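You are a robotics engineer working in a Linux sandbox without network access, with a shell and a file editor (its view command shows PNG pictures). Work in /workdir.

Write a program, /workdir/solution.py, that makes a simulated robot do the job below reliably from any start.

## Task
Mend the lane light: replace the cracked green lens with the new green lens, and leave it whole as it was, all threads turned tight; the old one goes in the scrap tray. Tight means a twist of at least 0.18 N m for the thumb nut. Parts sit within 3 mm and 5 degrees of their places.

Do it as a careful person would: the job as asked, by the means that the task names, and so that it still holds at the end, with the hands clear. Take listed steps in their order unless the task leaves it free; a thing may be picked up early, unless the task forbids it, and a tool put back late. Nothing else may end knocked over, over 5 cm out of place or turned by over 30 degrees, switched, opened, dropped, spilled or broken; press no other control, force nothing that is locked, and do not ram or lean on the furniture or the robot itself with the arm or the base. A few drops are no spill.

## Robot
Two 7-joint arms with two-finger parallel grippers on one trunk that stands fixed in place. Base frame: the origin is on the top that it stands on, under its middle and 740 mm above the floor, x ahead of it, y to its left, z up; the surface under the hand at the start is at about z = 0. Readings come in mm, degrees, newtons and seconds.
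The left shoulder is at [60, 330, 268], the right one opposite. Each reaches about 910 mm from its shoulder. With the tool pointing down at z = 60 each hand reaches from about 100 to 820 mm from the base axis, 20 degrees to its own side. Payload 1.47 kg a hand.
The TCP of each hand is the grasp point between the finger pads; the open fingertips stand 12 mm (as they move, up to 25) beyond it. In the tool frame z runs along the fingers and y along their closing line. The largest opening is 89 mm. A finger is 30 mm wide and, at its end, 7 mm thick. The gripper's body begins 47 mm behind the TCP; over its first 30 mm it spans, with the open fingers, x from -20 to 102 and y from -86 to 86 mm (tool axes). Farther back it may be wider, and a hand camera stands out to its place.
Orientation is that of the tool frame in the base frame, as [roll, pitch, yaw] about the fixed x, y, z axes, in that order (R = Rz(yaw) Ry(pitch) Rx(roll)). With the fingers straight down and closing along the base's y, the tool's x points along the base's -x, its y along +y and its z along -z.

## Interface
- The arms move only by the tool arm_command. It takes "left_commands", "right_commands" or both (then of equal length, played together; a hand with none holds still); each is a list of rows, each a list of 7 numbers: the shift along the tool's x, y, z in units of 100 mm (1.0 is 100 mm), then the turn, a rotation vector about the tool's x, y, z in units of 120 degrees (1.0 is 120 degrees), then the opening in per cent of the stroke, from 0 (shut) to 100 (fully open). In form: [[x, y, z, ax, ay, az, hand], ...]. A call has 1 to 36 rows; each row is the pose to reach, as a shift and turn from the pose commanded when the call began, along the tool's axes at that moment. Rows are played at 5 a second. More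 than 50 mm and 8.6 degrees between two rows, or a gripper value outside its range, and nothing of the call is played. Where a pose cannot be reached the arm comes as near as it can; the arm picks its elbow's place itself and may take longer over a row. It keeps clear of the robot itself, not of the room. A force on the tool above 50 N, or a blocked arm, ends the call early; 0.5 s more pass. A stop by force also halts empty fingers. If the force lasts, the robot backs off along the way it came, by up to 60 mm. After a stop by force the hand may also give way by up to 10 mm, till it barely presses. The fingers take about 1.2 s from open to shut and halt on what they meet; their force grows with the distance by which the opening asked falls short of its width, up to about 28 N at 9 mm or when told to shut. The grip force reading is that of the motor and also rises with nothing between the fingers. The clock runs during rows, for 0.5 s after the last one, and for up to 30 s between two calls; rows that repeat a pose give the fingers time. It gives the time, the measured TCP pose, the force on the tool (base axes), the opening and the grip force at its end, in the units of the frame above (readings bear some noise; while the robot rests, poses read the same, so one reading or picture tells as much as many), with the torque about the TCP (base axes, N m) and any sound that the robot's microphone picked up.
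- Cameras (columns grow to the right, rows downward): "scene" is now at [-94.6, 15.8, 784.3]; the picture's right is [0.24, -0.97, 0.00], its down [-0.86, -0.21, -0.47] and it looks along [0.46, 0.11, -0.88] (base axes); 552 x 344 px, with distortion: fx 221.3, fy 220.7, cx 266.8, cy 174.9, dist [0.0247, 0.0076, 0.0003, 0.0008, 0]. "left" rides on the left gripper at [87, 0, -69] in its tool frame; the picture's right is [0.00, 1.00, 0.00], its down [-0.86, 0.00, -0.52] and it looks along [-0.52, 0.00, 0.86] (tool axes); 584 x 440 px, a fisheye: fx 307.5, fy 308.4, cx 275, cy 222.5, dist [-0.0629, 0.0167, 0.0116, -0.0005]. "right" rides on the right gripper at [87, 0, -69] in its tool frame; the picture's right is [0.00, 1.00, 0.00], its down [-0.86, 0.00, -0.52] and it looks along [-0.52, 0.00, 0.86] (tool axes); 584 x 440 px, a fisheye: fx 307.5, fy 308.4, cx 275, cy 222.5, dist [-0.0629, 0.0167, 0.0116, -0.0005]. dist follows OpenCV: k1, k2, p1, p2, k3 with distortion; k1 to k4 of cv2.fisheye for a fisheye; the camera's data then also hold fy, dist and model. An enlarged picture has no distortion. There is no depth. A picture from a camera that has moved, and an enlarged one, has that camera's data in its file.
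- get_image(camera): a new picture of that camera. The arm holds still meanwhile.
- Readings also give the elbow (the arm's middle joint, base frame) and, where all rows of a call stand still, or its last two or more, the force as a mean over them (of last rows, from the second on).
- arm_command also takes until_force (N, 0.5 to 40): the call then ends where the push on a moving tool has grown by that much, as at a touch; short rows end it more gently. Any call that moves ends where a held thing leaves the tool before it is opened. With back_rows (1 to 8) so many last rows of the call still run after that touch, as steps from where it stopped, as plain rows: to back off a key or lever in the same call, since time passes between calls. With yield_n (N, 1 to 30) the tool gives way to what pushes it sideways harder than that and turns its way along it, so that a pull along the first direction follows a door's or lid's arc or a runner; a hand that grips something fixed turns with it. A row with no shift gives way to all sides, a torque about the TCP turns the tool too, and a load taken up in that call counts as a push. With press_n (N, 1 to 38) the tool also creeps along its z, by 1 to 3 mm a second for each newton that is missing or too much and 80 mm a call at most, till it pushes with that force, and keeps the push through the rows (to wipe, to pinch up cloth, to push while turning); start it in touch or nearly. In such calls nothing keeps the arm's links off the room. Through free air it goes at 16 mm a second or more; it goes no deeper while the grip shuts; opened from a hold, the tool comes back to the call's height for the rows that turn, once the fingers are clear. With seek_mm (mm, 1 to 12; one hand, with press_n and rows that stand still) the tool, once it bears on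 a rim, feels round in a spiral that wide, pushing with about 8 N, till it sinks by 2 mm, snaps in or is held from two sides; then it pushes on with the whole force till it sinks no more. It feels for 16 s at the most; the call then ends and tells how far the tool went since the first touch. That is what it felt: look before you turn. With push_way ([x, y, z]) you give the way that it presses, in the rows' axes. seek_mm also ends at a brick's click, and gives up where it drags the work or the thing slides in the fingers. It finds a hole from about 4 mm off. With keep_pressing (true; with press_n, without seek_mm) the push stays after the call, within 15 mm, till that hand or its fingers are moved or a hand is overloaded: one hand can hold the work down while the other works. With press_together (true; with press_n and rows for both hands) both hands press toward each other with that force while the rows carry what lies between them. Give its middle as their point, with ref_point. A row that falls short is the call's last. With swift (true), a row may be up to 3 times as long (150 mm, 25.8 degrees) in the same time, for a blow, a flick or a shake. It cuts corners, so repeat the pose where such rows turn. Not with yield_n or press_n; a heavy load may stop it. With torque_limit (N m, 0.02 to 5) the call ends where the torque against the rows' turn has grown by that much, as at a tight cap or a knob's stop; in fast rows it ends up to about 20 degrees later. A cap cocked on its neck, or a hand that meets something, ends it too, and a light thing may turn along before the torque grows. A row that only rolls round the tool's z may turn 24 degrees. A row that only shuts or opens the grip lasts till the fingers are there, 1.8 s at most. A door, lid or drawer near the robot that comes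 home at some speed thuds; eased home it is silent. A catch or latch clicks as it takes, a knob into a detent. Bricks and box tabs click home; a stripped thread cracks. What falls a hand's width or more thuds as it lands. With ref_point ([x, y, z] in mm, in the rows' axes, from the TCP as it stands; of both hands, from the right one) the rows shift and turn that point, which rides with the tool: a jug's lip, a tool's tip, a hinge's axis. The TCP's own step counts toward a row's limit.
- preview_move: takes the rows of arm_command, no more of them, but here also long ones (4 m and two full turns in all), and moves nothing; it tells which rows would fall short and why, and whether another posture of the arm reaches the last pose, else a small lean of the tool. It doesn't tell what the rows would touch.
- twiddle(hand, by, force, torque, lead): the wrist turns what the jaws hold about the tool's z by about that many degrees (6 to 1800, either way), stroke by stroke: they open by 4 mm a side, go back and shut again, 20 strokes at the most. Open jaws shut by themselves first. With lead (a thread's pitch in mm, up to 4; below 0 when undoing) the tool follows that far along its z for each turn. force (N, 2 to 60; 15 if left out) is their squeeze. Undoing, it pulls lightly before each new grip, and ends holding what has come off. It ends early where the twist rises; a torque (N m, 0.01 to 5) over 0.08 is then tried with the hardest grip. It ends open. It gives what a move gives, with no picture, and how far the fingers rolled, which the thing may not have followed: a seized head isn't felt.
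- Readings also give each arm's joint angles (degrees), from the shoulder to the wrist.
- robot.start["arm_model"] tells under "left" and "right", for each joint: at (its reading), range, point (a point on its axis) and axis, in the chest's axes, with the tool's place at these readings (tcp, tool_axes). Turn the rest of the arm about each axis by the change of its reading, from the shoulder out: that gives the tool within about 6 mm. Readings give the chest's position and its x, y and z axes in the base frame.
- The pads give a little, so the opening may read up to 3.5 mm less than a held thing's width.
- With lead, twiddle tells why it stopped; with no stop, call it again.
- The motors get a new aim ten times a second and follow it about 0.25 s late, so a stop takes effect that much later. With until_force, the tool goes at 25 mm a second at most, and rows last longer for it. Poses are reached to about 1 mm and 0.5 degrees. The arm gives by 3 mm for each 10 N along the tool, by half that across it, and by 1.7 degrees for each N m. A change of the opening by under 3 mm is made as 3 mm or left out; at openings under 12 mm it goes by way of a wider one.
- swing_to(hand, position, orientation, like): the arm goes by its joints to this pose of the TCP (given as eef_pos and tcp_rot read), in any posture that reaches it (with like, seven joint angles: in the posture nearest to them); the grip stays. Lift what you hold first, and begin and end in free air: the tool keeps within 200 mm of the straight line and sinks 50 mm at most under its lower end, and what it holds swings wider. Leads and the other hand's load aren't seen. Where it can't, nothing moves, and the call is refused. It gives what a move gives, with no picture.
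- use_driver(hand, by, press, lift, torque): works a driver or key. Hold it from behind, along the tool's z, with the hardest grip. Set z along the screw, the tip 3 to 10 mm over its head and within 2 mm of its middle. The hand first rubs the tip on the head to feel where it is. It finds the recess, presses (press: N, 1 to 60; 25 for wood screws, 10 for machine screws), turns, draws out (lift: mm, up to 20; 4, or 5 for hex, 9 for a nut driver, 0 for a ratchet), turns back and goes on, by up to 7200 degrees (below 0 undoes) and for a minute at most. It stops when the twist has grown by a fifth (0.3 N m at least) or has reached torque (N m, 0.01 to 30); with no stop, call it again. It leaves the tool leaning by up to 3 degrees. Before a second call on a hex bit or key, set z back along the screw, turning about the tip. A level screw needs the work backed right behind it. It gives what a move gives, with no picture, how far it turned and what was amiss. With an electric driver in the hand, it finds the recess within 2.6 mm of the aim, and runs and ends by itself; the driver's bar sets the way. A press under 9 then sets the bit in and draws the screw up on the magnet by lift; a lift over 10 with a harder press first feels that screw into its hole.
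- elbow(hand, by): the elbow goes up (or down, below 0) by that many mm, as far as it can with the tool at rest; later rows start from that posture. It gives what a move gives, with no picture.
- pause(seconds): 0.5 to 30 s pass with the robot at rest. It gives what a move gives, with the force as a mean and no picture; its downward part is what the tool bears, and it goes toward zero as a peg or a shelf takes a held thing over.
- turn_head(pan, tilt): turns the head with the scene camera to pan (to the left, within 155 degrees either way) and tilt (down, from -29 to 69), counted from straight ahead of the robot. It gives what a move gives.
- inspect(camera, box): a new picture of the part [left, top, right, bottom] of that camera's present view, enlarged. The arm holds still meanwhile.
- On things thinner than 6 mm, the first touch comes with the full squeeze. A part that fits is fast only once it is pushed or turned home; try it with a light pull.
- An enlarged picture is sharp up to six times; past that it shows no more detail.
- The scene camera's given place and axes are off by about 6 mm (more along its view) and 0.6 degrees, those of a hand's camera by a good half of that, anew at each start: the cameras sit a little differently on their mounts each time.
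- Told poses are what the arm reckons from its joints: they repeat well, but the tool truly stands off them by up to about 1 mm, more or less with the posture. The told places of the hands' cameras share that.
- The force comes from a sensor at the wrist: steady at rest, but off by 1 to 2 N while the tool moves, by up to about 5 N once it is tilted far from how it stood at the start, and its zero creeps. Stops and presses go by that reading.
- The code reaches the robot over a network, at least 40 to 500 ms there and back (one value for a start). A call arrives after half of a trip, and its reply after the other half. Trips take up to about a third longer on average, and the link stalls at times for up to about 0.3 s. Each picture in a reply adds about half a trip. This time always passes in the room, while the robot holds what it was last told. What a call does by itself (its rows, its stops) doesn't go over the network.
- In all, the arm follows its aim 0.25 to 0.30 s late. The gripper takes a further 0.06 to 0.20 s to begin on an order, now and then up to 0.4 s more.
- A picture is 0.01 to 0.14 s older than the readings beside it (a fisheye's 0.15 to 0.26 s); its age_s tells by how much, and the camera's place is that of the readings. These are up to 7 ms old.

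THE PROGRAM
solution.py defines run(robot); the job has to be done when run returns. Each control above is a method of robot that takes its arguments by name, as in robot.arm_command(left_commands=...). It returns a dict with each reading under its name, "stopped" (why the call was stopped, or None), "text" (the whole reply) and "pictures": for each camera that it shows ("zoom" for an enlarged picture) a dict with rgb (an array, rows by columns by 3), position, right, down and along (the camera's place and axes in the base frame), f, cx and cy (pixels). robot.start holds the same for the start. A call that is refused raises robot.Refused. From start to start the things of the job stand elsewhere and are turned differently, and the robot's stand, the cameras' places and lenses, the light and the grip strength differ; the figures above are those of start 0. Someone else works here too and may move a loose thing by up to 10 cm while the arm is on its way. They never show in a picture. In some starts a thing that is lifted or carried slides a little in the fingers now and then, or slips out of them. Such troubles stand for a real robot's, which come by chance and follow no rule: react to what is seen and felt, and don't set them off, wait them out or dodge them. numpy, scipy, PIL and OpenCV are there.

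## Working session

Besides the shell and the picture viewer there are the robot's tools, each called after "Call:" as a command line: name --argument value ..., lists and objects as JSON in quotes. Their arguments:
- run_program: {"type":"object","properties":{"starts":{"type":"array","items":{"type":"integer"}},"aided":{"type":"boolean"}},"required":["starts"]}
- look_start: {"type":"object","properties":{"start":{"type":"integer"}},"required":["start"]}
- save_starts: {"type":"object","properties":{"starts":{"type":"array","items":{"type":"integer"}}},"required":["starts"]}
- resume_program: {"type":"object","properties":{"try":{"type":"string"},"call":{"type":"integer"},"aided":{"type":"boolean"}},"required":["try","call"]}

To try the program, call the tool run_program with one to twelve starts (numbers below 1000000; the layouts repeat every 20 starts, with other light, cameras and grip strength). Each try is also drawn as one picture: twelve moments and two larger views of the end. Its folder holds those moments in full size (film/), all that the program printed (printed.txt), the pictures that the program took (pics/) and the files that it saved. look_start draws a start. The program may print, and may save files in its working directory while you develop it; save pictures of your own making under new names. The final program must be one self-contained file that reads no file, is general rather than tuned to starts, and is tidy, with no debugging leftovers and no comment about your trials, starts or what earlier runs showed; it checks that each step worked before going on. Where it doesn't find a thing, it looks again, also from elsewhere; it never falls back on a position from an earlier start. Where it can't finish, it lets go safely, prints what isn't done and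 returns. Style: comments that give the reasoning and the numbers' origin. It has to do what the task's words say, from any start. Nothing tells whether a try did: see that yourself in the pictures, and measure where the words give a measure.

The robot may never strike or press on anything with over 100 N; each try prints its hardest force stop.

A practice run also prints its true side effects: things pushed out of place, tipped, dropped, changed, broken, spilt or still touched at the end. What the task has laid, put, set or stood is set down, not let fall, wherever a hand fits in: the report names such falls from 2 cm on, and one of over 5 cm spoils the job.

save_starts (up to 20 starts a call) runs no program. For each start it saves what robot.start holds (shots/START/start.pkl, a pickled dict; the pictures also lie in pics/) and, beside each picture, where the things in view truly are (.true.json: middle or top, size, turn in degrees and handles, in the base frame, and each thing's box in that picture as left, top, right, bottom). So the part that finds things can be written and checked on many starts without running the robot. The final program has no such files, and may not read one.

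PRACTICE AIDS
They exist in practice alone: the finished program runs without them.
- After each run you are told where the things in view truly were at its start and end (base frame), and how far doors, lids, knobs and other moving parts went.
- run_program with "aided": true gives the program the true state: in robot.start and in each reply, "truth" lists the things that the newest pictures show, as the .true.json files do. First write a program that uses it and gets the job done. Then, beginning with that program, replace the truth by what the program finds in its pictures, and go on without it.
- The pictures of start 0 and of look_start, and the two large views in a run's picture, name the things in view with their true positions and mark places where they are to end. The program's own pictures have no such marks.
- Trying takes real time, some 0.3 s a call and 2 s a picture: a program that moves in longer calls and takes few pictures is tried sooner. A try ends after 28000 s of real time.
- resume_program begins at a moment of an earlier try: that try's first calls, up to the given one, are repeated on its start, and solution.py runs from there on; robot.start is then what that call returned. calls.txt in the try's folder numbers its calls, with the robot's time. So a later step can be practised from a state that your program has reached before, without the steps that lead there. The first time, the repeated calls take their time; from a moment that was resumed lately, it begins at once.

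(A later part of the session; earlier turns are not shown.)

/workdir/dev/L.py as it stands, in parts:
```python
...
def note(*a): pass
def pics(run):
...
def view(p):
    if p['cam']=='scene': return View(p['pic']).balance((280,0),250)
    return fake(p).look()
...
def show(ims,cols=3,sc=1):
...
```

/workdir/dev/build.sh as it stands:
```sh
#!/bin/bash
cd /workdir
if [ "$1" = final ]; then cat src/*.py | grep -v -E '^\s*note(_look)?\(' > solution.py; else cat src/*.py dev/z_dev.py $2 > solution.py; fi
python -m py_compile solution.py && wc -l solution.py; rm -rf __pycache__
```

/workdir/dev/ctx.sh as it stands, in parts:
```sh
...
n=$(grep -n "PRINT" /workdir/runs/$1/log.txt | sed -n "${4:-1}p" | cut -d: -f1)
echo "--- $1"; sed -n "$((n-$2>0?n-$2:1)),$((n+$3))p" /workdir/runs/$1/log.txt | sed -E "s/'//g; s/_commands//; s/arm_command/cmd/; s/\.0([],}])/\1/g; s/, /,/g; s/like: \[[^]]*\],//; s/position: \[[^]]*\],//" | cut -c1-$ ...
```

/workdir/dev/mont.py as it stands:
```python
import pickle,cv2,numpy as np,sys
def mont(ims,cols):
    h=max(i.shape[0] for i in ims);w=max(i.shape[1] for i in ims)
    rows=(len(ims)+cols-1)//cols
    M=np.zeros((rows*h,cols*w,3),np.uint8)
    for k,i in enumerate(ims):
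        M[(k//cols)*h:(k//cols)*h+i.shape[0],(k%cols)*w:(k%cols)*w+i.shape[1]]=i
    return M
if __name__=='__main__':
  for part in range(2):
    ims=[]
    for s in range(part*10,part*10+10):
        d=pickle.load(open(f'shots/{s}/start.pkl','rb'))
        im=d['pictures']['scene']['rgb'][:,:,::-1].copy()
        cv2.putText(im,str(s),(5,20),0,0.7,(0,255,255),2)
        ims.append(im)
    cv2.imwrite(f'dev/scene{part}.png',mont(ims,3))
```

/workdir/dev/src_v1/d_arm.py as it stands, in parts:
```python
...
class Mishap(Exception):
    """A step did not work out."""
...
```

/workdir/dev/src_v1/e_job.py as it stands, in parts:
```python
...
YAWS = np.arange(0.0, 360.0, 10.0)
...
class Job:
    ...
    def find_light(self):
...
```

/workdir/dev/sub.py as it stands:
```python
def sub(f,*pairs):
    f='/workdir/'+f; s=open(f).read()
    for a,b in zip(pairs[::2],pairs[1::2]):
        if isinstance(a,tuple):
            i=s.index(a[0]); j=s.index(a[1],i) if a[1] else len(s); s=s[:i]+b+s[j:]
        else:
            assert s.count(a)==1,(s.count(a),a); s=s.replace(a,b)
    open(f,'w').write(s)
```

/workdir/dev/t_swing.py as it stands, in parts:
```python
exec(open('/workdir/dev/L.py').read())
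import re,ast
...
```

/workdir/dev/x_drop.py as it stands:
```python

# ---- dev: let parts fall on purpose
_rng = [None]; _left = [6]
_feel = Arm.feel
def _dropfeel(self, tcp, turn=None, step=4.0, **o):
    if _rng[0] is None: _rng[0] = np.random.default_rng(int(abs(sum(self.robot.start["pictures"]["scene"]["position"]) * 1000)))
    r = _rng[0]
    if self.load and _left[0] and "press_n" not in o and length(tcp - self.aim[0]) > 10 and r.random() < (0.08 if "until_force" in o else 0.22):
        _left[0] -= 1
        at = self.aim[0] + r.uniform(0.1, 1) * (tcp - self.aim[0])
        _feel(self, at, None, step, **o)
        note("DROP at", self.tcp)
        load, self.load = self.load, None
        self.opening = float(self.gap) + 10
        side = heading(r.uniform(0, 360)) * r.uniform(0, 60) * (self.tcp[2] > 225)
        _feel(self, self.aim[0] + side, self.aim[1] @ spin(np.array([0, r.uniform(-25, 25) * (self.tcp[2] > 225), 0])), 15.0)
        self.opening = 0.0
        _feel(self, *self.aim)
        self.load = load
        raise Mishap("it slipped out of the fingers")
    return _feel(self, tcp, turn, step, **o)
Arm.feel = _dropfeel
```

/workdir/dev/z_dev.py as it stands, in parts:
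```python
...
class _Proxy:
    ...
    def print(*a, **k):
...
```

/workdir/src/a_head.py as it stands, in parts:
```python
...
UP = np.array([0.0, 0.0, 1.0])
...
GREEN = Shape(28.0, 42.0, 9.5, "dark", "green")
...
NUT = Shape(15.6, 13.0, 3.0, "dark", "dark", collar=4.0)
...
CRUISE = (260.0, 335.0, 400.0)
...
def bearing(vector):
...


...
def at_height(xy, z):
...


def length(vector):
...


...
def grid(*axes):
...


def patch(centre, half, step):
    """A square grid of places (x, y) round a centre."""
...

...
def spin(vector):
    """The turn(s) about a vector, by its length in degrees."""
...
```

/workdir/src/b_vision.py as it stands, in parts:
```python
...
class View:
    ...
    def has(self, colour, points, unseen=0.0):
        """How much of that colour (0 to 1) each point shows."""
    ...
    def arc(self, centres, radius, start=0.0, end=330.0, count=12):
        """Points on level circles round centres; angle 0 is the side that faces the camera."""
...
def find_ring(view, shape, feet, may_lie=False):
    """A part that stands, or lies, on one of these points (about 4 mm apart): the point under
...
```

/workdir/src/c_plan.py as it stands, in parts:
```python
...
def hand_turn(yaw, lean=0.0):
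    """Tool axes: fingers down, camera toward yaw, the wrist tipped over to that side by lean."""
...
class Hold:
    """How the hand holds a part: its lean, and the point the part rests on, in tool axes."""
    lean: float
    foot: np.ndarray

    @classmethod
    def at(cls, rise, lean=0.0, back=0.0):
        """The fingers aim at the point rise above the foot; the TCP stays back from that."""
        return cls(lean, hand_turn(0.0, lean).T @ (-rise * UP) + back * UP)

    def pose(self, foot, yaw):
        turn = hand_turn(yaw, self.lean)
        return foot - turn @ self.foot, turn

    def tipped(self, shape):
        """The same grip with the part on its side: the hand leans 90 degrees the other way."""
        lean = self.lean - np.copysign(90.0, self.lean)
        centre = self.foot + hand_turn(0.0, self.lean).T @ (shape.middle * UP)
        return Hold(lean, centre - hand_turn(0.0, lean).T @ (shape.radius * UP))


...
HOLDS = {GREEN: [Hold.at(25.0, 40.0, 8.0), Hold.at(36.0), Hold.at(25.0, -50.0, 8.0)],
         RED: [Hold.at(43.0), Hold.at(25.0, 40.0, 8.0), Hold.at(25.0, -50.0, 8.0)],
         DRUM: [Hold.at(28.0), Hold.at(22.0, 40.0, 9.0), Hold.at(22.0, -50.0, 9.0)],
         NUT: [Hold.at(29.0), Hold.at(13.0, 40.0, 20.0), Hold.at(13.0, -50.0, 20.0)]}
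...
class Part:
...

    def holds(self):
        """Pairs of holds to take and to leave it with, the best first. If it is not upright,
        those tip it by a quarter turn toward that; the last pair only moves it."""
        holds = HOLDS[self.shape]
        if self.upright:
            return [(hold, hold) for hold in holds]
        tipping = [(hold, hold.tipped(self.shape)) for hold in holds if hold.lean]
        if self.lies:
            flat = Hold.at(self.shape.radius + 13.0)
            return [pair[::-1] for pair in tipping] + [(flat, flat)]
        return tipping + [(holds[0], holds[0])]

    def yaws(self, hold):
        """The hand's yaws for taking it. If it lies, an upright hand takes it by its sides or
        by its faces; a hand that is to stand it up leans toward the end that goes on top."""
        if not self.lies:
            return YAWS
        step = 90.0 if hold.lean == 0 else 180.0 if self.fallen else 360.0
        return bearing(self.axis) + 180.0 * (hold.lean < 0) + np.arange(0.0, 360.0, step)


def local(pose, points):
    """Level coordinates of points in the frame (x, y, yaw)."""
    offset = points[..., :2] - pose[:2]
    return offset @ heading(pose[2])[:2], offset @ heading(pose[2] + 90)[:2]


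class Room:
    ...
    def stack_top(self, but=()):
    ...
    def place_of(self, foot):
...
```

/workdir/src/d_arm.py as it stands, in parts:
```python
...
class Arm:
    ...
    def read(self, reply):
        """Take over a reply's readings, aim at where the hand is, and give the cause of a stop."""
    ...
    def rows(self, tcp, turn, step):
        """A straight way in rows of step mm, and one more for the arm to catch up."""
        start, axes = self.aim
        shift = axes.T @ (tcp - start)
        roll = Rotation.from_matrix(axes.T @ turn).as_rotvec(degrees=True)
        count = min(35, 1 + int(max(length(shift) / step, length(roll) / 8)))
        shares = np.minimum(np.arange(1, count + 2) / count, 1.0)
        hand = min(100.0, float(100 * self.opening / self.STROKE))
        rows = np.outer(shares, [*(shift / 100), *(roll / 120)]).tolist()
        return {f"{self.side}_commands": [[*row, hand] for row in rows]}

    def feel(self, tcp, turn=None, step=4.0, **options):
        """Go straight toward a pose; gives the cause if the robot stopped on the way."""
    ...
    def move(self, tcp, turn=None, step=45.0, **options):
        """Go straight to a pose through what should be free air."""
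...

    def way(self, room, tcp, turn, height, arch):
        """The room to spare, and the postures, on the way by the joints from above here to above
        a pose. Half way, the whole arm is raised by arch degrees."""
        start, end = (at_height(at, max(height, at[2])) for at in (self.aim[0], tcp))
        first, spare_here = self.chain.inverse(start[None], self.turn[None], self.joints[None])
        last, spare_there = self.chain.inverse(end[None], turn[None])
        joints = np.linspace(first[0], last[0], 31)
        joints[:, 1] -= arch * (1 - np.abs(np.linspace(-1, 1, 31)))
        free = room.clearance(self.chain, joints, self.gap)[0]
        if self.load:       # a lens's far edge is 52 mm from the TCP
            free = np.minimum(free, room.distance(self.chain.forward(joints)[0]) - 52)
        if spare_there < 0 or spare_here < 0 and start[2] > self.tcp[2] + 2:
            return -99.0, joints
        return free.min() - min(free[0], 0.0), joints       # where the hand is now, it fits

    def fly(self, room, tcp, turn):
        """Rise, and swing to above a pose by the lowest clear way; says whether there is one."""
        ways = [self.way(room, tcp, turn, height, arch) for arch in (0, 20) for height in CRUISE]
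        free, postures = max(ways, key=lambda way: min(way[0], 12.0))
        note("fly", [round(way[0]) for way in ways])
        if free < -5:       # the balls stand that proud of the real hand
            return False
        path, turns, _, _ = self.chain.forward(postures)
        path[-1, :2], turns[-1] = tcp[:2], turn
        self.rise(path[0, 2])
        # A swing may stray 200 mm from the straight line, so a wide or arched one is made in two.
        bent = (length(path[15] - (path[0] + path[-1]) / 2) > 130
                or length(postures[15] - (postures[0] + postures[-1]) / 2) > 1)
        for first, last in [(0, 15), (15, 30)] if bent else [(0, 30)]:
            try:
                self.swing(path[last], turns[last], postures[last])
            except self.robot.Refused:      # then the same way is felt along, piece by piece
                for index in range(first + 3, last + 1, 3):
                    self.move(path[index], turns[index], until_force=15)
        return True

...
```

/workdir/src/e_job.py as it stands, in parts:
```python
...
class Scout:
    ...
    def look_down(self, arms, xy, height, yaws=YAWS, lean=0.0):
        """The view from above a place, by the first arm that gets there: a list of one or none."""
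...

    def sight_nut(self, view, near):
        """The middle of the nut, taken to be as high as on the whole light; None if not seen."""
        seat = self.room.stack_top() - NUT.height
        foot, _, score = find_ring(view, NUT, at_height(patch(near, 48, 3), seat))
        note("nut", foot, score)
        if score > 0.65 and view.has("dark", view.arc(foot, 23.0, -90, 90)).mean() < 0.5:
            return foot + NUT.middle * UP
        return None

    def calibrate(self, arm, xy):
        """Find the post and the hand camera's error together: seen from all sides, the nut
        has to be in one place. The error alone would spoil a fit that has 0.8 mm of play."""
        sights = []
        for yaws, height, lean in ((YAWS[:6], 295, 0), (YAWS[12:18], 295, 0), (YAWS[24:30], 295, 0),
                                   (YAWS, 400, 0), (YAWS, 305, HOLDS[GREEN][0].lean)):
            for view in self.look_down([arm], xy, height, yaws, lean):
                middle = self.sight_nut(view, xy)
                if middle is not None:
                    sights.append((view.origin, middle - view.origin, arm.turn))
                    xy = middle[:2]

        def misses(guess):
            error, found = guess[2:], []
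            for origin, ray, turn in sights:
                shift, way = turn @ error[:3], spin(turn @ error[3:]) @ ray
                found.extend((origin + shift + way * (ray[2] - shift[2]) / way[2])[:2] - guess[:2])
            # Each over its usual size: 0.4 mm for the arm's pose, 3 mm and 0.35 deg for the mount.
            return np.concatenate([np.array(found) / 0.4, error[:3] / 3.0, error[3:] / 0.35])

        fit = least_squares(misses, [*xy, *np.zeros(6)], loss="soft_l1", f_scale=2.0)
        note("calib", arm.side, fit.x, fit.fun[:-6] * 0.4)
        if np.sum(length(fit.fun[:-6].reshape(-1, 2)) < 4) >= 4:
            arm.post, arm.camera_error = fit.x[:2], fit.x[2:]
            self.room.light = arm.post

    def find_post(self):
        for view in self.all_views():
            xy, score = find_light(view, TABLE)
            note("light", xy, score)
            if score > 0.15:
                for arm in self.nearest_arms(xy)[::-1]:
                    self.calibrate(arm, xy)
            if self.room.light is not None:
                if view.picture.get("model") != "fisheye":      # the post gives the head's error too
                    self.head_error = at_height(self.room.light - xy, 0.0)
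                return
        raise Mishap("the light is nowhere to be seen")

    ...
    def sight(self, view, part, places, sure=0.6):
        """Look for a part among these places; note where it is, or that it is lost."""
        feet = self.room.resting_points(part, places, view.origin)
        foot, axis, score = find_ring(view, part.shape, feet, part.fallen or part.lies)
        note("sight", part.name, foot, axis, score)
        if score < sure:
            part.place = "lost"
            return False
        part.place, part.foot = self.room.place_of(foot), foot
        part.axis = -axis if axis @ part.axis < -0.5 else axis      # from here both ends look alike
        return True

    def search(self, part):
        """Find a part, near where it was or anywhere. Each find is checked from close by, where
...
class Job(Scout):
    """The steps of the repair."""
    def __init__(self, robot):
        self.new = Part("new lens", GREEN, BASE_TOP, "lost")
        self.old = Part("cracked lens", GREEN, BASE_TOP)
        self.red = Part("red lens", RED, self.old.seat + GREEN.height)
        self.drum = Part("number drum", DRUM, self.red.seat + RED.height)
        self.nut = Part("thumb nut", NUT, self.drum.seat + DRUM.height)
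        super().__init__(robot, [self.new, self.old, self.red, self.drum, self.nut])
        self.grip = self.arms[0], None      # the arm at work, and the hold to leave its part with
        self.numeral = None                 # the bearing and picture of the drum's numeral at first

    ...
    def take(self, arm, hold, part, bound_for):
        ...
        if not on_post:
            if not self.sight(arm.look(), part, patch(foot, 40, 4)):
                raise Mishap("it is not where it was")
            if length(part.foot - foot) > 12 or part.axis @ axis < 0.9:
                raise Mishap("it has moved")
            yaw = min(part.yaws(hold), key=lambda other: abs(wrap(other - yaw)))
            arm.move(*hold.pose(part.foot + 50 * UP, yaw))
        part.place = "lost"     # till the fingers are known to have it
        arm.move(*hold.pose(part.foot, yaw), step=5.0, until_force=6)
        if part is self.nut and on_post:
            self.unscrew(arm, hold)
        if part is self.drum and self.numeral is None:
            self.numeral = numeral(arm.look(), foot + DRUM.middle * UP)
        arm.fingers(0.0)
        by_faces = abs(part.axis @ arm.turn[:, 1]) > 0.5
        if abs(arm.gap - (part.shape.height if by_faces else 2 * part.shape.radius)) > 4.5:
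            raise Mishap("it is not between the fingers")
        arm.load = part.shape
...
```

View /workdir/runs/016_start27/film.png

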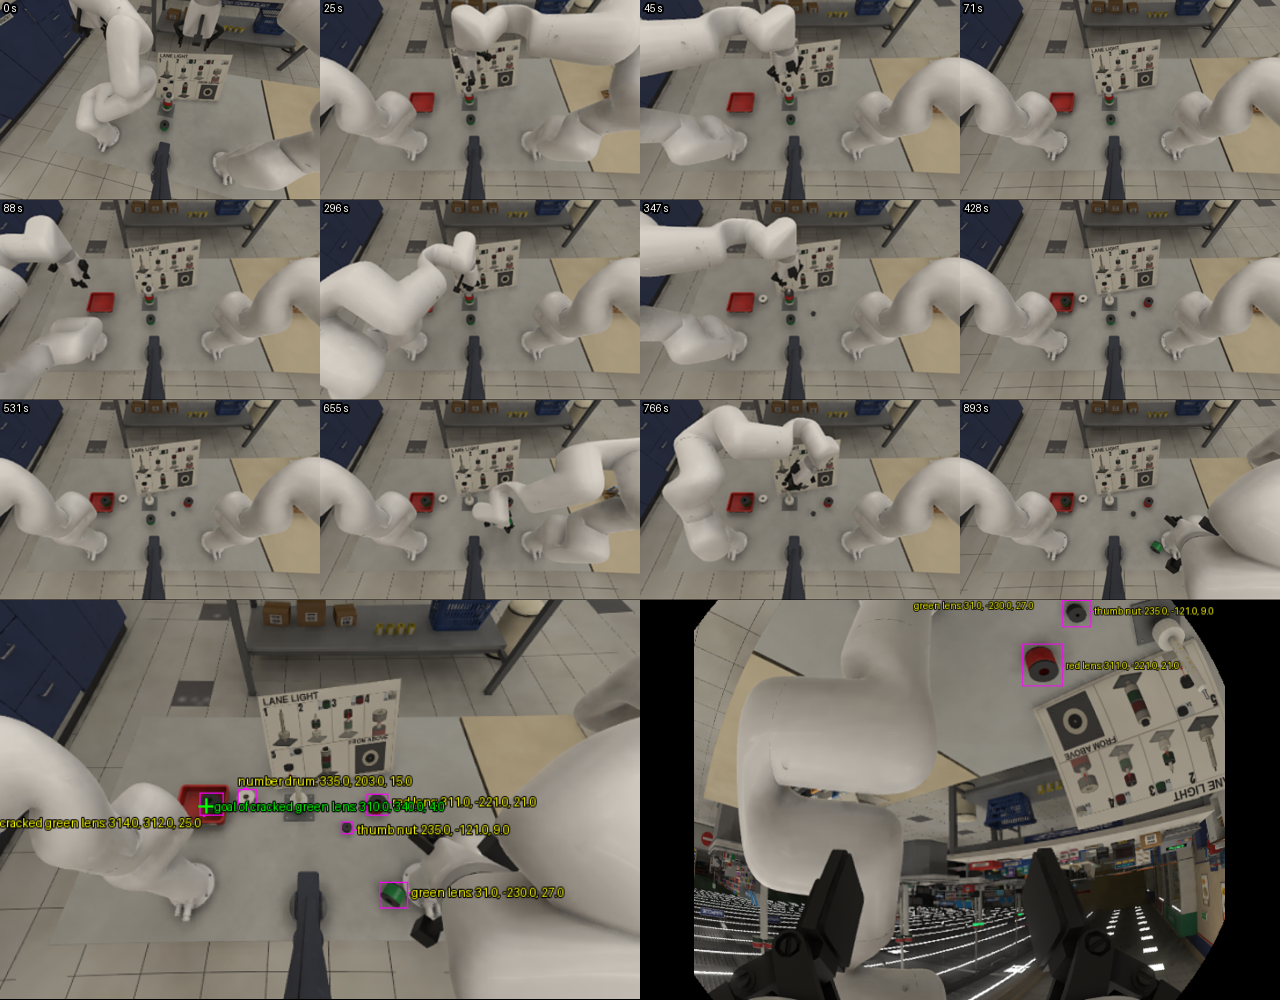

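```bash
cd /workdir && grep -E "\] (nut|calib|light|fly)|swing" runs/016_start27/log.txt | head -42 | sed -E "s/'like': \[[^]]*\],//; s/ gap.*//" | cut -c1-220 | grep -v fly; grep -h "\] calib" runs/01[2-6]*/log.txt | sort -u | python3 -c "
import sys,numpy as np
np.set_printoptions(precision=2,suppress=True,linewidth=200)
E=[]
for l in sys.stdin:
    e=np.array(l.split('[')[2].split(']')[0].split(),float)[2:]; r=np.array(l.split('[')[3].split(']')[0].split(),float)
    E.append([*e,len(r)//2,np.abs(r).max() if len(r) else 0])
E=np.array(E); print(len(E)); print(np.percentile(E,[0,2,10,50,90,98,100],axis=0))"
```

```text
[3]   # 1 swing_to {'hand': 'left', 'position': [220.7, 674.5, 450.0],  'orientation': [180.0, 0.0, 65.0]} p [220.6, 675.0, 449.9]
[6]   # 2 swing_to {'hand': 'right', 'position': [467.1, -409.6, 448.4],  'orientation': [179.9, 0.2, 57.5]} p [467.0, -409.8, 448.7]
[8]   # 3 swing_to {'hand': 'right', 'position': [220.7, -674.3, 450.0],  'orientation': [180.0, 0.0, -65.0]} p [220.2, -673.9, 449.7]
[10] light [308.25  33.89] 0.8
[13]   # 6 swing_to {'hand': 'right', 'position': [477.8, -363.2, 374.5],  'orientation': [180.0, -0.0, -12.5]} p [477.7, -362.2, 374.0]
[15]   # 7 swing_to {'hand': 'right', 'position': [308.2, 33.9, 295.0],  'orientation': [180.0, 0.0, 40.0]} p [307.3, 34.3, 294.1]
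[15] nut [308.88  30.94 170.  ] 0.98
[19]   # 10 swing_to {'hand': 'right', 'position': [308.9, 30.9, 295.0],  'orientation': [180.0, 0.0, 150.0]} p [309.0, 31.0, 294.6]
[19] nut [309.31  28.15 170.  ] 0.98
[25]   # 13 swing_to {'hand': 'right', 'position': [309.3, 28.1, 295.0],  'orientation': [180.0, 0.0, -70.0]} p [309.3, 28.5, 294.8]
[25] nut [311.55  30.56 170.  ] 0.98
[28]   # 16 swing_to {'hand': 'right', 'position': [311.5, 30.6, 400.0],  'orientation': [180.0, 0.0, -50.0]} p [311.6, 30.9, 400.0]
[28] nut [312.25  30.43 170.  ] 0.95
[32]   # 19 swing_to {'hand': 'right', 'position': [312.2, 30.4, 305.0],  'orientation': [180.0, 40.0, 130.0]} p [312.1, 30.5, 304.7]
[32] nut [306.07  30.99 170.  ] 0.99
[32] calib right [309.96  29.79  -2.52   1.5    5.67  -0.16  -0.02   0.16] [ 0.08 -0.06  0.14 -0.   -0.1   0.04  0.1   0.04 -0.23 -0.01]
[36]   # 22 swing_to {'hand': 'right', 'position': [468.1, -372.5, 369.7],  'orientation': [169.9, 17.9, 28.6]} p [468.8, -371.1, 369.5]
[39]   # 23 swing_to {'hand': 'right', 'position': [220.7, -674.3, 450.0],  'orientation': [180.0, 0.0, -65.0]} p [220.5, -673.5, 449.3]
[42]   # 24 swing_to {'hand': 'left', 'position': [448.5, 380.9, 374.1],  'orientation': [-179.9, 0.1, 47.5]} p [448.7, 381.2, 374.2]
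[44]   # 25 swing_to {'hand': 'left', 'position': [308.2, 33.9, 295.0],  'orientation': [180.0, 0.0, 30.0]} p [308.7, 34.5, 295.3]
[44] nut [312.37  33.52 170.  ] 0.94
[52]   # 28 swing_to {'hand': 'left', 'position': [312.4, 33.5, 295.0],  'orientation': [180.0, 0.0, 170.0]} p [312.7, 33.5, 294.7]
[52] nut [305.57  28.21 170.  ] 0.94
[56]   # 31 swing_to {'hand': 'left', 'position': [305.6, 28.2, 295.0],  'orientation': [180.0, 0.0, -70.0]} p [305.1, 27.7, 294.8]
[56] nut [313.18  26.38 170.  ] 0.95
[59]   # 34 swing_to {'hand': 'left', 'position': [313.2, 26.4, 400.0],  'orientation': [180.0, 0.0, 0.0]} p [312.8, 26.8, 400.5]
[59] nut [264.6   22.05 170.  ] 0.85
[63]   # 37 swing_to {'hand': 'left', 'position': [264.6, 22.1, 305.0],  'orientation': [180.0, 40.0, -130.0]} p [264.6, 22.0, 304.8]
[63] nut [307.76  24.78 170.  ] 0.99
86
[[-86.55  -4.91  -9.73  -0.48  -0.61  -0.36   5.     0.13]
 [ -5.27  -3.74  -7.28  -0.45  -0.57  -0.3    5.     0.15]
 [ -3.26  -3.08  -4.3   -0.34  -0.46  -0.21   5.     0.2 ]
 [ -0.65  -0.14   0.62  -0.11  -0.27   0.     5.     0.28]
 [  3.27   2.38   5.74   0.18  -0.05   0.17   5.     0.43]
 [  5.52   5.74   8.76   0.28   0.18   0.34   5.     0.71]
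 [  7.43  12.73   9.63   2.99  24.05   2.35   5.     1.95]]
```

```bash
cd /workdir && cat > dev/t_cal3.py <<'E'
exec(open('/workdir/dev/L.py').read())
seen=set(); W=[]; H=[]
for d in sorted(glob.glob('runs/01[2-6]*')):
    r=d.split('/')[1]
    if r[4:] in seen: continue
    seen.add(r[4:])
    P=pics(r); L=open(d+'/log.txt').read().split('\n')
    ns=[int(L[i-k].split('#')[1].split()[0]) for i,l in enumerate(L) if '] nut [' in l for k in [next(k for k in range(1,12) if '#' in L[i-k])]][:10]
    true=np.array(next(p['T']['thumb nut']['centre'] for p in P.values() if 'thumb nut' in p['T']))[:2]
    H.append(np.array(next(l for l in L if '] light' in l).split('[')[2].split(']')[0].split(),float)-true)
    w=[]
    for n in ns:
        P[n]['err']=np.zeros(6); v=view(P[n])
        foot,_,s=find_ring(v,NUT,at_height(patch(true,15,3),170.))
        w.append((s,v.has('white',v.arc(foot,23.,-90,90)).mean(),np.median(v.has('light',v.arc(foot,23.,-90,90))),length(foot[:2]-true)))
    W+=w
    if r=='016_start27': print(np.array(w)); show([P[ns[8]]],cols=1)
print(np.percentile(W,[0,1,5,25,50,100],axis=0)); print(np.array(H).T.round())
E
python dev/t_cal3.py
```

```text
[[0.98 0.4  1.06 1.47]
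 [0.98 0.62 1.08 1.98]
 [0.98 0.74 1.1  1.64]
 [0.95 0.86 1.18 2.28]
 [0.99 0.02 0.98 4.05]
 [0.94 0.63 1.11 4.24]
 [0.94 0.67 1.09 4.77]
 [0.96 0.89 1.11 4.82]
 [0.87 0.84 1.14 5.28]
 [0.99 0.77 1.17 5.68]]
[[0.8  0.02 0.98 0.16]
 [0.86 0.07 0.99 0.5 ]
 [0.89 0.18 1.04 1.02]
 [0.95 0.42 1.07 2.13]
 [0.97 0.58 1.1  3.4 ]
 [0.99 0.95 1.19 9.65]]
[[  7.   1.  10.  -0.   4.   9.   7.  24.  -9.   1.  12.  -2.  -4.   9.   5.  14.   5.  11.   9.  -6.  10.   6.  -5.  -4.  10.  -2.  -4.  -6.   1.  -1.]
 [  4.   8.   7.  -1.  -1.  10.  -8.  -4.  -6.   1. -13.  -5. -14.   3.   3.   4.   0.  -3.  11.   6.   1.   0.   6.  -6.  -6.   4.   0.   4.   8.   4.]]
```

View /workdir/dev/v.png

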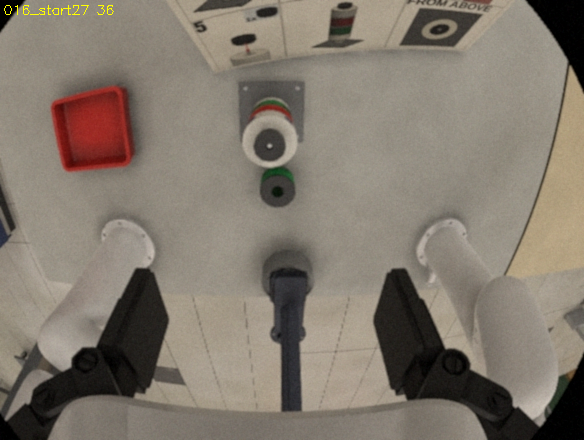

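```bash
cd /workdir && python - <<'E'
import sys; sys.path.insert(0,'dev')
from sub import sub
sub('src/e_job.py',
("    def sight_nut(self","    def find_post(self"),
'''    def calibrate(self, arm, xy):
        """Find the post and the hand camera's error together: seen from all sides, the nut
        has to be in one place. The error alone would spoil a fit that has 0.8 mm of play."""
        seat, sights = self.room.stack_top() - NUT.height, []
        for yaws, height, lean in ((YAWS[:6], 295, 0), (YAWS[12:18], 295, 0), (YAWS[24:30], 295, 0),
                                   (YAWS, 400, 0), (YAWS, 305, HOLDS[GREEN][0].lean)):
            for view in self.look_down([arm], xy, height, yaws, lean):
                if not sights:      # from here a lens on the table looks just like the nut
                    xy, _ = find_light(view, patch(xy, 48, 3))
                foot, _, score = find_ring(view, NUT, at_height(patch(xy, 21, 3), seat))
                note("nut", foot, score)
                if score > 0.7:
                    sights.append((view.origin, foot + NUT.middle * UP - view.origin, arm.turn))
                    xy = foot[:2]

        def misses(guess, chosen):
            error, found = guess[2:], []
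            for origin, ray, turn in chosen:
                shift, way = turn @ error[:3], spin(turn @ error[3:]) @ ray
                found.extend((origin + shift + way * (ray[2] - shift[2]) / way[2])[:2] - guess[:2])
            # Each over its usual size: 0.4 mm for the arm's pose, 4 mm and 0.35 deg for the mount.
            return np.concatenate([np.array(found) / 0.4, error[:3] / 4.0, error[3:] / 0.35])

        for chosen in [*itertools.combinations(sights, 5), *itertools.combinations(sights, 4)]:
            fit = least_squares(misses, [*xy, *np.zeros(6)], args=[chosen])
            note("calib", arm.side, fit.x, fit.fun[:-6] * 0.4)
            if np.abs(fit.fun).max() < 4:
                arm.post, arm.camera_error = fit.x[:2], fit.x[2:]
                self.room.light = arm.post
                return

''',
'''        if score < sure:
            part.place = "lost"
            return False
        part.place, part.foot = self.room.place_of(foot), foot
''','''        part.place = "lost" if foot is None else self.room.place_of(foot)
        if score < (0.8 * sure if part.place == "post" else sure):      # the post hides some of it
            part.place = "lost"
            return False
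        part.foot = foot
''')
E
cat > dev/t_cal3.py <<'E'
exec(open('/workdir/dev/L.py').read())
from types import SimpleNamespace as N
seen=set(); W=[]; E=[]
st=pickle.load(open('shots/1/start.pkl','rb')); rng=np.random.default_rng(0)
for d in sorted(glob.glob('runs/01[2-6]*')):
    r=d.split('/')[1]
    if r[4:] in seen: continue
    seen.add(r[4:])
    P=pics(r); L=open(d+'/log.txt').read().split('\n')
    ns=[int(L[i-k].split('#')[1].split()[0]) for i,l in enumerate(L) if '] nut [' in l for k in [next(k for k in range(1,12) if '#' in L[i-k])]][:10]
    true=np.array(next(p['T']['thumb nut']['centre'] for p in P.values() if 'thumb nut' in p['T']))[:2]
    for n in ns: P[n]['err']=np.zeros(6)
    for n in ns[:3]+ns[5:8]:
        xy,s=find_light(view(P[n]),patch(true+rng.uniform(-25,25,2),48,3)); W.append((s,length(xy-true)))
    for part in (ns[:5],ns[5:]):
        j=Job(N(start=st)); arm=j.arms[0]; it=iter(part)
        def ld(*a):
            p=P[next(it)]; arm.turn=p['turn']; return [view(p)]
        j.look_down=ld; j.calibrate(arm,true+rng.uniform(-25,25,2))
        if arm.post is None: print('fail',r)
        else: E.append([length(arm.post-true),*arm.camera_error])
print(np.percentile(W,[0,1,5,50,95,99,100],axis=0)); print(np.percentile(E,[0,50,90,100],axis=0))
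E
python dev/t_cal3.py
```

```text
[[0.53 0.08]
 [0.64 0.45]
 [0.7  0.75]
 [0.83 3.87]
 [0.94 7.  ]
 [0.95 7.86]
 [0.98 8.72]]
[[ 0.02 -5.29 -4.93 -9.78 -0.48 -0.58 -0.31]
 [ 0.38 -0.74 -0.14  0.47 -0.12 -0.27 -0.01]
 [ 0.95  3.75  2.2   5.86  0.13 -0.07  0.17]
 [ 1.49  7.36  6.18  9.59  0.27  0.17  0.42]]
```

```bash
cd /workdir && python - <<'E'
import glob,re
for f in sorted(glob.glob('runs/0*/log.txt')):
    L=open(f).read().split('\n')
    for i,l in enumerate(L):
        if 'PRINT' in l and 'slipped' in l and not any('DROP' in x for x in L[i-4:i]):
            a=[x for x in L[i-6:i] if ' p [' in x][-2:]
            name=l.split('PRINT')[1].split(':')[0].replace('The ','').strip()
            key={'new lens':'truth green','cracked lens':'truth cracked','red lens':'truth red','number drum':'truth number','thumb nut':'truth thumb'}.get(name,'zzz')
            t=next((x.split('truth')[1] for x in L[i:i+30] if key in x),'')
            print(f.split('/')[1],name,[re.search(r'# \d+ (\w+).* p (\[.*?\])',x).groups() for x in a],'thud' if 'thud' in ''.join(L[i-2:i+3]) else '',t[-34:])
E
```

```text
013_start11 thumb nut [('arm_command', '[385.3, -320.8, 88.9]'), ('arm_command', '[386.5, -320.4, 45.2]')]  mb nut [419.0, -328.0, 9.0] 65.0 0
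014_start6 new lens [('arm_command', '[476.6, -37.9, 33.3]'), ('arm_command', '[476.2, -37.1, 123.2]')]  ens [486.0, -65.0, 28.0] -160.0 90
015_start4 cracked lens [('arm_command', '[330.1, 124.2, 87.2]'), ('arm_command', '[329.9, 123.6, 216.9]')]  n lens [325.0, 127.0, 77.0] 41.0 0
015_start4 new lens [('arm_command', '[395.0, 261.3, 33.5]'), ('arm_command', '[394.6, 261.5, 156.2]')]  ens [379.0, 337.0, 28.0] -169.0 90
015_start4 new lens [('arm_command', '[354.7, 276.5, 31.6]'), ('arm_command', '[354.4, 276.7, 259.9]')] thud  lens [315.0, 283.0, 21.0] -31.0 0
015_start4 new lens [('arm_command', '[319.3, 280.5, 31.6]'), ('arm_command', '[318.8, 280.3, 136.4]')]   lens [346.0, 269.0, 21.0] -57.0 0
015_start6 thumb nut [('arm_command', '[395.6, 4.8, 28.9]'), ('arm_command', '[395.7, 4.0, 260.9]')] thud umb nut [210.0, 17.0, 9.0] -43.0 0
016_start21 number drum [('arm_command', '[318.3, 113.1, 28.2]'), ('arm_command', '[317.5, 113.0, 240.8]')] thud rum [289.0, 73.0, 15.0] -135.0 180
016_start21 new lens [('pause', '[220.5, -674.0, 450.2]'), ('arm_command', '[307.5, -23.7, 172.4]')]  lens [309.0, -20.0, 77.0] -163.0 0
016_start21 new lens [('arm_command', '[338.9, 80.1, 31.4]'), ('arm_command', '[339.0, 80.4, 117.9]')]  n lens [336.0, 77.0, 21.0] -65.0 0
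```

```bash
cd /workdir && grep -l "slipped\|left the tool" runs/00*/log.txt runs/01[0-2]*/log.txt 2>/dev/null; grep -h -B3 "left the tool" runs/00*/log.txt runs/01[0-2]*/log.txt | grep -v truth | sed -E "s/'//g; s/_commands//; s/arm_command/cmd/; s/\.0([],}])/\1/g; s/, /,/g; s/like: \[[^]]*\],//" | cut -c1-200 | head -40; echo; grep -B4 -A1 "PRINT.*slipped" runs/015_start4/log.txt runs/015_start6/log.txt -h | grep -v truth | sed -E "s/'//g; s/_commands//; s/arm_command/cmd/; s/\.0([],}])/\1/g; s/, /,/g; s/like: \[[^]]*\],//" | cut -c1-250 | grep -E "cmd|PRINT"
```

```text
runs/011_start11/log.txt
runs/011_start4/log.txt
runs/011_start9/log.txt
[387]   # 121 cmd {right: [0,0,0,0]} p [334.3,-471,42.9] gap 54.0 F [-0.2,-0.3,0] 
[387] look gripped
[387]   # 122 get_image {camera: right}  
[389]   # 123 cmd {right: [-0,0,-2.17,0]} p [333.7,-471.2,141.8] gap 12.8 F [0.1,-0.1,-0.1] STOP stopped in row 6 (right hand): the held thing left the tool; the commanded pose is now the measured one
[389] PRINT red lens: stopped in row 6 (right hand): the held thing left the tool; the commanded pose is now the measured one
--
[458] look lifted
[458]   # 153 get_image {camera: left}  
[460]   # 154 swing_to {hand: left,position: [324.9,126.7,260],orientation: [-180,0,110.3]} p [416.7,297.9,260.3] gap 24.0 F [-0.4,-0.6,0.3] q [6.1,-22.9,-0.7,134.1,-0.5,68.8,-35.6] STOP stopped (left
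[460] PRINT number drum: stopped (left hand): the held thing left the tool; the commanded pose is now the measured one
--
[322]   # 92 swing_to {hand: right,position: [164.9,-194.9,260],orientation: [180,40,0]} p [164.5,-195.1,260.3] gap 53.9 F [2.4,-0.6,-1.5] q [28.5,-32.8,-2.1,143.6,16.5,105,26.4] 
[322]   # 93 preview_move {right: [1.47,-0,1.75,0]} every row is in reach 
[324]   # 94 cmd {right: [1.15,-0,1.37,0]} p [164.8,-195.1,80.6] gap 53.9 F [2.1,-0.8,-1.2] 
[326]   # 95 cmd {right: [0.35,-0,0.42,0],until_force: 4} p [165.6,-194.6,63.5] gap 0.0 F [2.5,-1.1,0.2] STOP stopped in row 6 (right hand): the held thing left the tool; the commanded pose is now the

[398]   # 127 cmd {left: [0.79,-0,0.94,80]} p [329.8,123.8,136.8] gap 70.8 F [0,-0.3,0.6] 
[401]   # 128 cmd {left: [0.32,-0,0.38,80],until_force: 6} p [330.1,124.2,87.1] gap 70.8 F [-0.6,-0.5,0.4] 
[403]   # 129 cmd {left: [0,0,0,0]} p [330.1,124.2,87.2] gap 54.0 F [-0.4,-0.6,0.7] 
[405]   # 130 cmd {left: [-1.11,0,-1.32,0]} p [329.9,123.6,216.9] gap 2.8 F [-0.8,-0.8,0.1] STOP stopped in row 7 (left hand): the held thing left the tool; the commanded pose is now the measured one
[405] PRINT The cracked lens: it slipped out of the fingers.
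[511]   # 188 cmd {left: [-0.35,0,0.29,80]} p [394.2,261.3,83.2] gap 70.8 F [-0.5,-1.4,0.5] 
[514]   # 189 cmd {left: [-0.38,-0,0.32,80],until_force: 6} p [395,261.2,33.3] gap 70.8 F [-0.5,-1,0.7] 
[516]   # 190 cmd {left: [0,0,0,0]} p [395,261.3,33.5] gap 54.0 F [-0.6,-1,1] 
[518]   # 191 cmd {left: [1.74,0,-1.46,0]} p [394.6,261.5,156.2] gap 26.8 F [-0.6,-1.3,0.2] STOP stopped in row 7 (left hand): the held thing left the tool; the commanded pose is now the measured one
[518] PRINT The new lens: it slipped out of the fingers.
[643]   # 247 cmd {left: [0.28,-0,0.35,80]} p [354.1,276.3,80.6] gap 71.2 F [-0.2,-0.8,1.1] 
[646]   # 248 cmd {left: [0.32,-0,0.38,80],until_force: 6} p [354.7,276.4,31.4] gap 71.2 F [-0.4,-0.8,1.1] 
[648]   # 249 cmd {left: [0,0,0,0]} p [354.7,276.5,31.6] gap 54.0 F [-0.3,-0.8,1.3] 
[651]   # 250 cmd {left: [-1.47,0,-1.75,0]} p [354.4,276.7,259.9] gap 22.0 F [-0.6,-0.8,0.9] STOP stopped in row 13 (left hand): the held thing left the tool; the commanded pose is now the measured one SOUND heard: thud
[651] PRINT The new lens: it slipped out of the fingers.
[672]   # 263 cmd {left: [0.28,0,0.35,80]} p [319.5,279.8,81] gap 71.6 F [-0.6,-0.7,0.8] 
[675]   # 264 cmd {left: [0.32,-0,0.38,80],until_force: 6} p [319.2,280.6,31.4] gap 71.6 F [-0.3,-0.6,1.1] 
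[677]   # 265 cmd {left: [0,0,0,0]} p [319.3,280.5,31.6] gap 56.0 F [-0.4,-0.5,1.2] 
[680]   # 266 cmd {left: [-1.47,0,-1.75,0]} p [318.8,280.3,136.4] gap 0.8 F [-0.3,-0.4,0.4] STOP stopped in row 6 (left hand): the held thing left the tool; the commanded pose is now the measured one
[680] PRINT The new lens: it slipped out of the fingers.
[1037]   # 470 cmd {left: [-0.33,0.02,0.31,52]} p [395.8,4.4,78.6] gap 45.6 F [-3.2,4.3,2] 
[1040]   # 471 cmd {left: [-0.38,-0,0.32,52],until_force: 6} p [395.6,4.8,28.6] gap 45.6 F [-3,4.4,2.2] 
[1042]   # 472 cmd {left: [0,0,0,0]} p [395.6,4.8,28.9] gap 31.9 F [-3.1,4.4,2.7] 
[1045]   # 473 cmd {left: [1.77,0,-1.49,0]} p [395.7,4,260.9] gap 0.0 F [-2.9,4,2.1] STOP stopped in row 13 (left hand): the held thing left the tool; the commanded pose is now the measured one SOUND heard: thud
[1045] PRINT The thumb nut: it slipped out of the fingers.
```

```bash
cd /workdir && python - <<'E'
import sys; sys.path.insert(0,'dev')
from sub import sub
sub('src/e_job.py',
'''        arm.move(*hold.pose(part.foot, yaw), step=5.0, until_force=6)
''','''        tcp, turn = hold.pose(part.foot, yaw)
        if arm.feel(tcp, turn, step=5.0, until_force=6):
            if arm.tcp[2] > tcp[2] + 6:
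                raise Mishap("the fingers met something on their way down")
            arm.move(arm.tcp + 2 * UP)      # that low, it is only what the part stands on
''')
sub('src/d_arm.py',
'''        ways = [self.way(room, tcp, turn, height, arch) for arch in (0, 20) for height in CRUISE]
''','''        ways = [self.way(room, tcp, turn, *choice) for choice in grid((0, 20, 40), CRUISE)]
''',"def way(self, room, tcp, turn, height, arch):","def way(self, room, tcp, turn, arch, height):")
sub('src/c_plan.py',
'''    lean: float
    foot: np.ndarray
''','''    lean: float
    foot: np.ndarray
    tips: bool = False
''',
"return Hold(lean, centre - hand_turn(0.0, lean).T @ (shape.radius * UP))","return Hold(lean, centre - hand_turn(0.0, lean).T @ (shape.radius * UP), tips=True)",
("    def holds(self):","def local("),
'''    def holds(self):
        """Pairs of holds to take and to leave it with, the best first. If it is not upright,
        those tip it by a quarter turn toward that, and the rest only move it."""
        holds = HOLDS[self.shape]
        tipping = [(hold, hold.tipped(self.shape)) for hold in holds if hold.lean]
        if self.lies:
            tipping = [pair[::-1] for pair in tipping]
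            holds = [Hold.at(self.shape.radius, lean, 15.0) for lean in (0.0, 40.0, -50.0)]
        return ([] if self.upright else tipping) + [(hold, hold) for hold in holds]

    def yaws(self, hold):
        """The hand's yaws for taking it. If it lies, it is taken by its sides or by its faces;
        a hand that is to stand it up leans toward the end that goes on top."""
        if not self.lies:
            return YAWS
        step = 90.0 if not hold.tips else 180.0 if self.fallen else 360.0
        return bearing(self.axis) + 180.0 * (hold.lean < 0) + np.arange(0.0, 360.0, step)


''')
E
grep -B12 -A3 "PRINT.*met something" runs/016_start26/log.txt runs/016_start28/log.txt runs/015_start4/log.txt -h | sed -E "s/'//g; s/_commands//; s/arm_command/cmd/; s/\.0([],}])/\1/g; s/, /,/g; s/like: \[[^]]*\],//; s/position: \[[^]]*\],//" | cut -c1-160 | grep -v "preview\|fly\|pause\|get_image"; W=160 dev/ctx.sh 016_start30 14 0 3 | grep -v "preview\|fly\|pause\|get_image"
```

```text
[544] == fit the new lens
[544] ways [ 0.49  0.52 -1.   -1.   -1.   -1.    0.49  0.52  1.02  0.96  0.57  0.72] 6
[544] route new lens left 40.0 40.0 post [260.2  -70.67  56.  ]
[547]   # 181 swing_to {hand: left,orientation: [180,40,-40]} p [256.7,47.2,260] gap 71.3 F [-0.4,-0.6,-0.3] q [48.3,8.3,1.9,103.2,6.6,108.1,10.2] 
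[551]   # 183 cmd {left: [0.86,-0,1.03,80]} p [256.7,46.6,126] gap 71.3 F [-0.5,-0.8,-0.1] 
[551]       truth cracked green lens [262,240,25] -165.0 0
[551] sight new lens [252.25  49.59   0.  ] [0. 0. 1.] 0.97
[553]   # 185 cmd {left: [0.29,0,0.35,80]} p [256.5,46,80.7] gap 71.3 F [-0.4,-0.7,-0.2] 
[554]   # 186 cmd {left: [0.32,-0,0.38,80],until_force: 6} p [256.7,45.8,65.4] gap 71.5 F [-0.5,-0.4,1.7] STOP stopped in row 5 (left hand): the force on the to
[554] PRINT The new lens: the left hand met something.
[566]   # 188 cmd {left: [-1.26,-0.01,-1.49,80],until_force: 25} p [256,47,260] gap 71.3 F [-0.6,-0.6,-0.2] 
--
[618]   # 258 cmd {right: [-1.11,-0,-1.32,80]} p [309.9,-64.9,260.2] gap 71.6 F [-0.2,-0.2,-0.5] 
[618] == fit the red lens
[618] ways [ 0.82  1.14 -1.   -1.   -1.   -1.    0.82  1.14  1.16  1.17  0.61  0.91] 6
[618] route red lens right 0.0 0.0 post [310.53 -69.9   98.  ]
[623]   # 259 swing_to {hand: right,orientation: [180,0,-50]} p [160.2,-45.2,260.2] gap 71.6 F [-0.1,0.5,-0.5] q [70.5,-34.9,0.2,142.9,0,71.8,120.8] 
[625]   # 261 cmd {right: [-0,-0,1.22,80]} p [160.4,-45.7,137.4] gap 71.6 F [-0.2,0.8,-0.5] 
[625] sight red lens [160.54 -44.26   0.  ] [0. 0. 1.] 0.99
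[626]   # 263 cmd {right: [-0,-0,0.45,80]} p [160.2,-44.8,93.1] gap 71.6 F [-0.1,0.5,-0.3] 
[629]   # 264 cmd {right: [-0,-0,0.5,80],until_force: 6} p [160.7,-43.8,60.5] gap 71.6 F [-0.2,0.8,1] STOP stopped in row 9 (right hand): the force on the tool 
[629] PRINT The red lens: the right hand met something.
[639]   # 266 cmd {right: [0,-0.01,-1.99,80],until_force: 25} p [161.1,-43.9,259.8] gap 71.6 F [-0.2,0.3,-0.6] 
--
[537] sight new lens [379.9  336.69   0.  ] [-0.18  0.98  0.  ] 0.84
[537] ways [ 0.1  -0.53  0.16 -0.32  0.19 -0.79] 0
[537] route new lens left 40.0 -50.0 table [375.19 276.8    0.  ]
[544]   # 201 swing_to {hand: left,orientation: [180,40,-79.4]} p [381.5,327.8,260.1] gap 71.2 F [-0.8,0.2,0.3] q [22.5,-15,1.5,131.4,-31.6,89.2,-47.7] 
[546]   # 203 cmd {left: [0.84,-0,1,80]} p [381.2,328.1,128.7] gap 71.2 F [-0.6,-0.1,0.3] 
[546] sight new lens [379.35 337.27   0.  ] [-0.18  0.98  0.  ] 0.93
[548]   # 205 cmd {left: [0.28,0,0.35,80]} p [381,328.9,84] gap 71.2 F [-1,-0.1,0.5] 
[551]   # 206 cmd {left: [0.32,-0,0.38,80],until_force: 6} p [382.1,327.6,40] gap 71.2 F [-0.7,-0.2,0.5] STOP stopped in row 12 (left hand): the force on the to
[551] PRINT The new lens: the left hand met something.
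[563]   # 208 cmd {left: [-1.42,-0.01,-1.68,80],until_force: 25} p [381.8,328.4,259.6] gap 71.2 F [-0.8,0.1,0.1] 
[567]   # 209 swing_to {hand: left,orientation: [-180,0,120]} p [379,336.9,335.5] gap 71.2 F [-0.2,-0.4,0.4] q [-3.1,-31.3,1.3,128.1,0.8,82.9,118] 
--- 016_start30
[641]   # 231 cmd {right: [0,-0,-0,53]} p [310.3,-120.1,199.3] gap 47.2 F [-0.2,-0.2,0.2] 
[662]   # 232 twiddle {hand: right,by: -1800,force: 20,torque: 0.6,lead: -1} p [311.3,-118.5,206.1] gap 31.6 F [-0.1,0.1,0.2] rolled -340.0 STOP it has come off
[663]   # 233 cmd {right: [-0,0,-0.12,0],until_force: 12} p [310.7,-118.6,218] gap 31.6 F [-0.4,0.3,0] 
[665]   # 234 cmd {right: [-0,0,-0.42,0]} p [310.9,-118.3,260] gap 31.6 F [-0.3,0.1,-0.2] 
[667]   # 235 swing_to {hand: right,orientation: [180,0,130]} p [310.9,-120.1,260] gap 31.6 F [-0.3,0.2,0] q [40.1,-29,-0.1,138.7,0,70.6,-90] 
[668]   # 237 cmd {right: [-0,-0,0.32,0]} p [310.3,-120,228.1] gap 31.6 F [-0.3,0.2,0.1] 
[668]       truth thumb nut [309,-119,213] 79.0 1
[668] collar 1.05
[670]   # 239 cmd {right: [-0,-0,0.13,0],until_force: 4} p [310.6,-120,214.8] gap 31.6 F [-0.2,-0.1,0.2] 
[676]   # 240 cmd {right: [0,0,0,0],press_n: 6,seek_mm: 5} p [311.4,-121.4,199.8] gap 31.3 F [0.5,0.6,0.7] STOP stopped in row 2 (right hand): it sank and bears
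[676] nut on [ 1.03 -1.35 -5.2 ]
[676] PRINT The thumb nut: it did not find the stud.
```

```bash
cd /workdir && dev/build.sh dev dev/x_drop.py
```

```text
1419 solution.py
```

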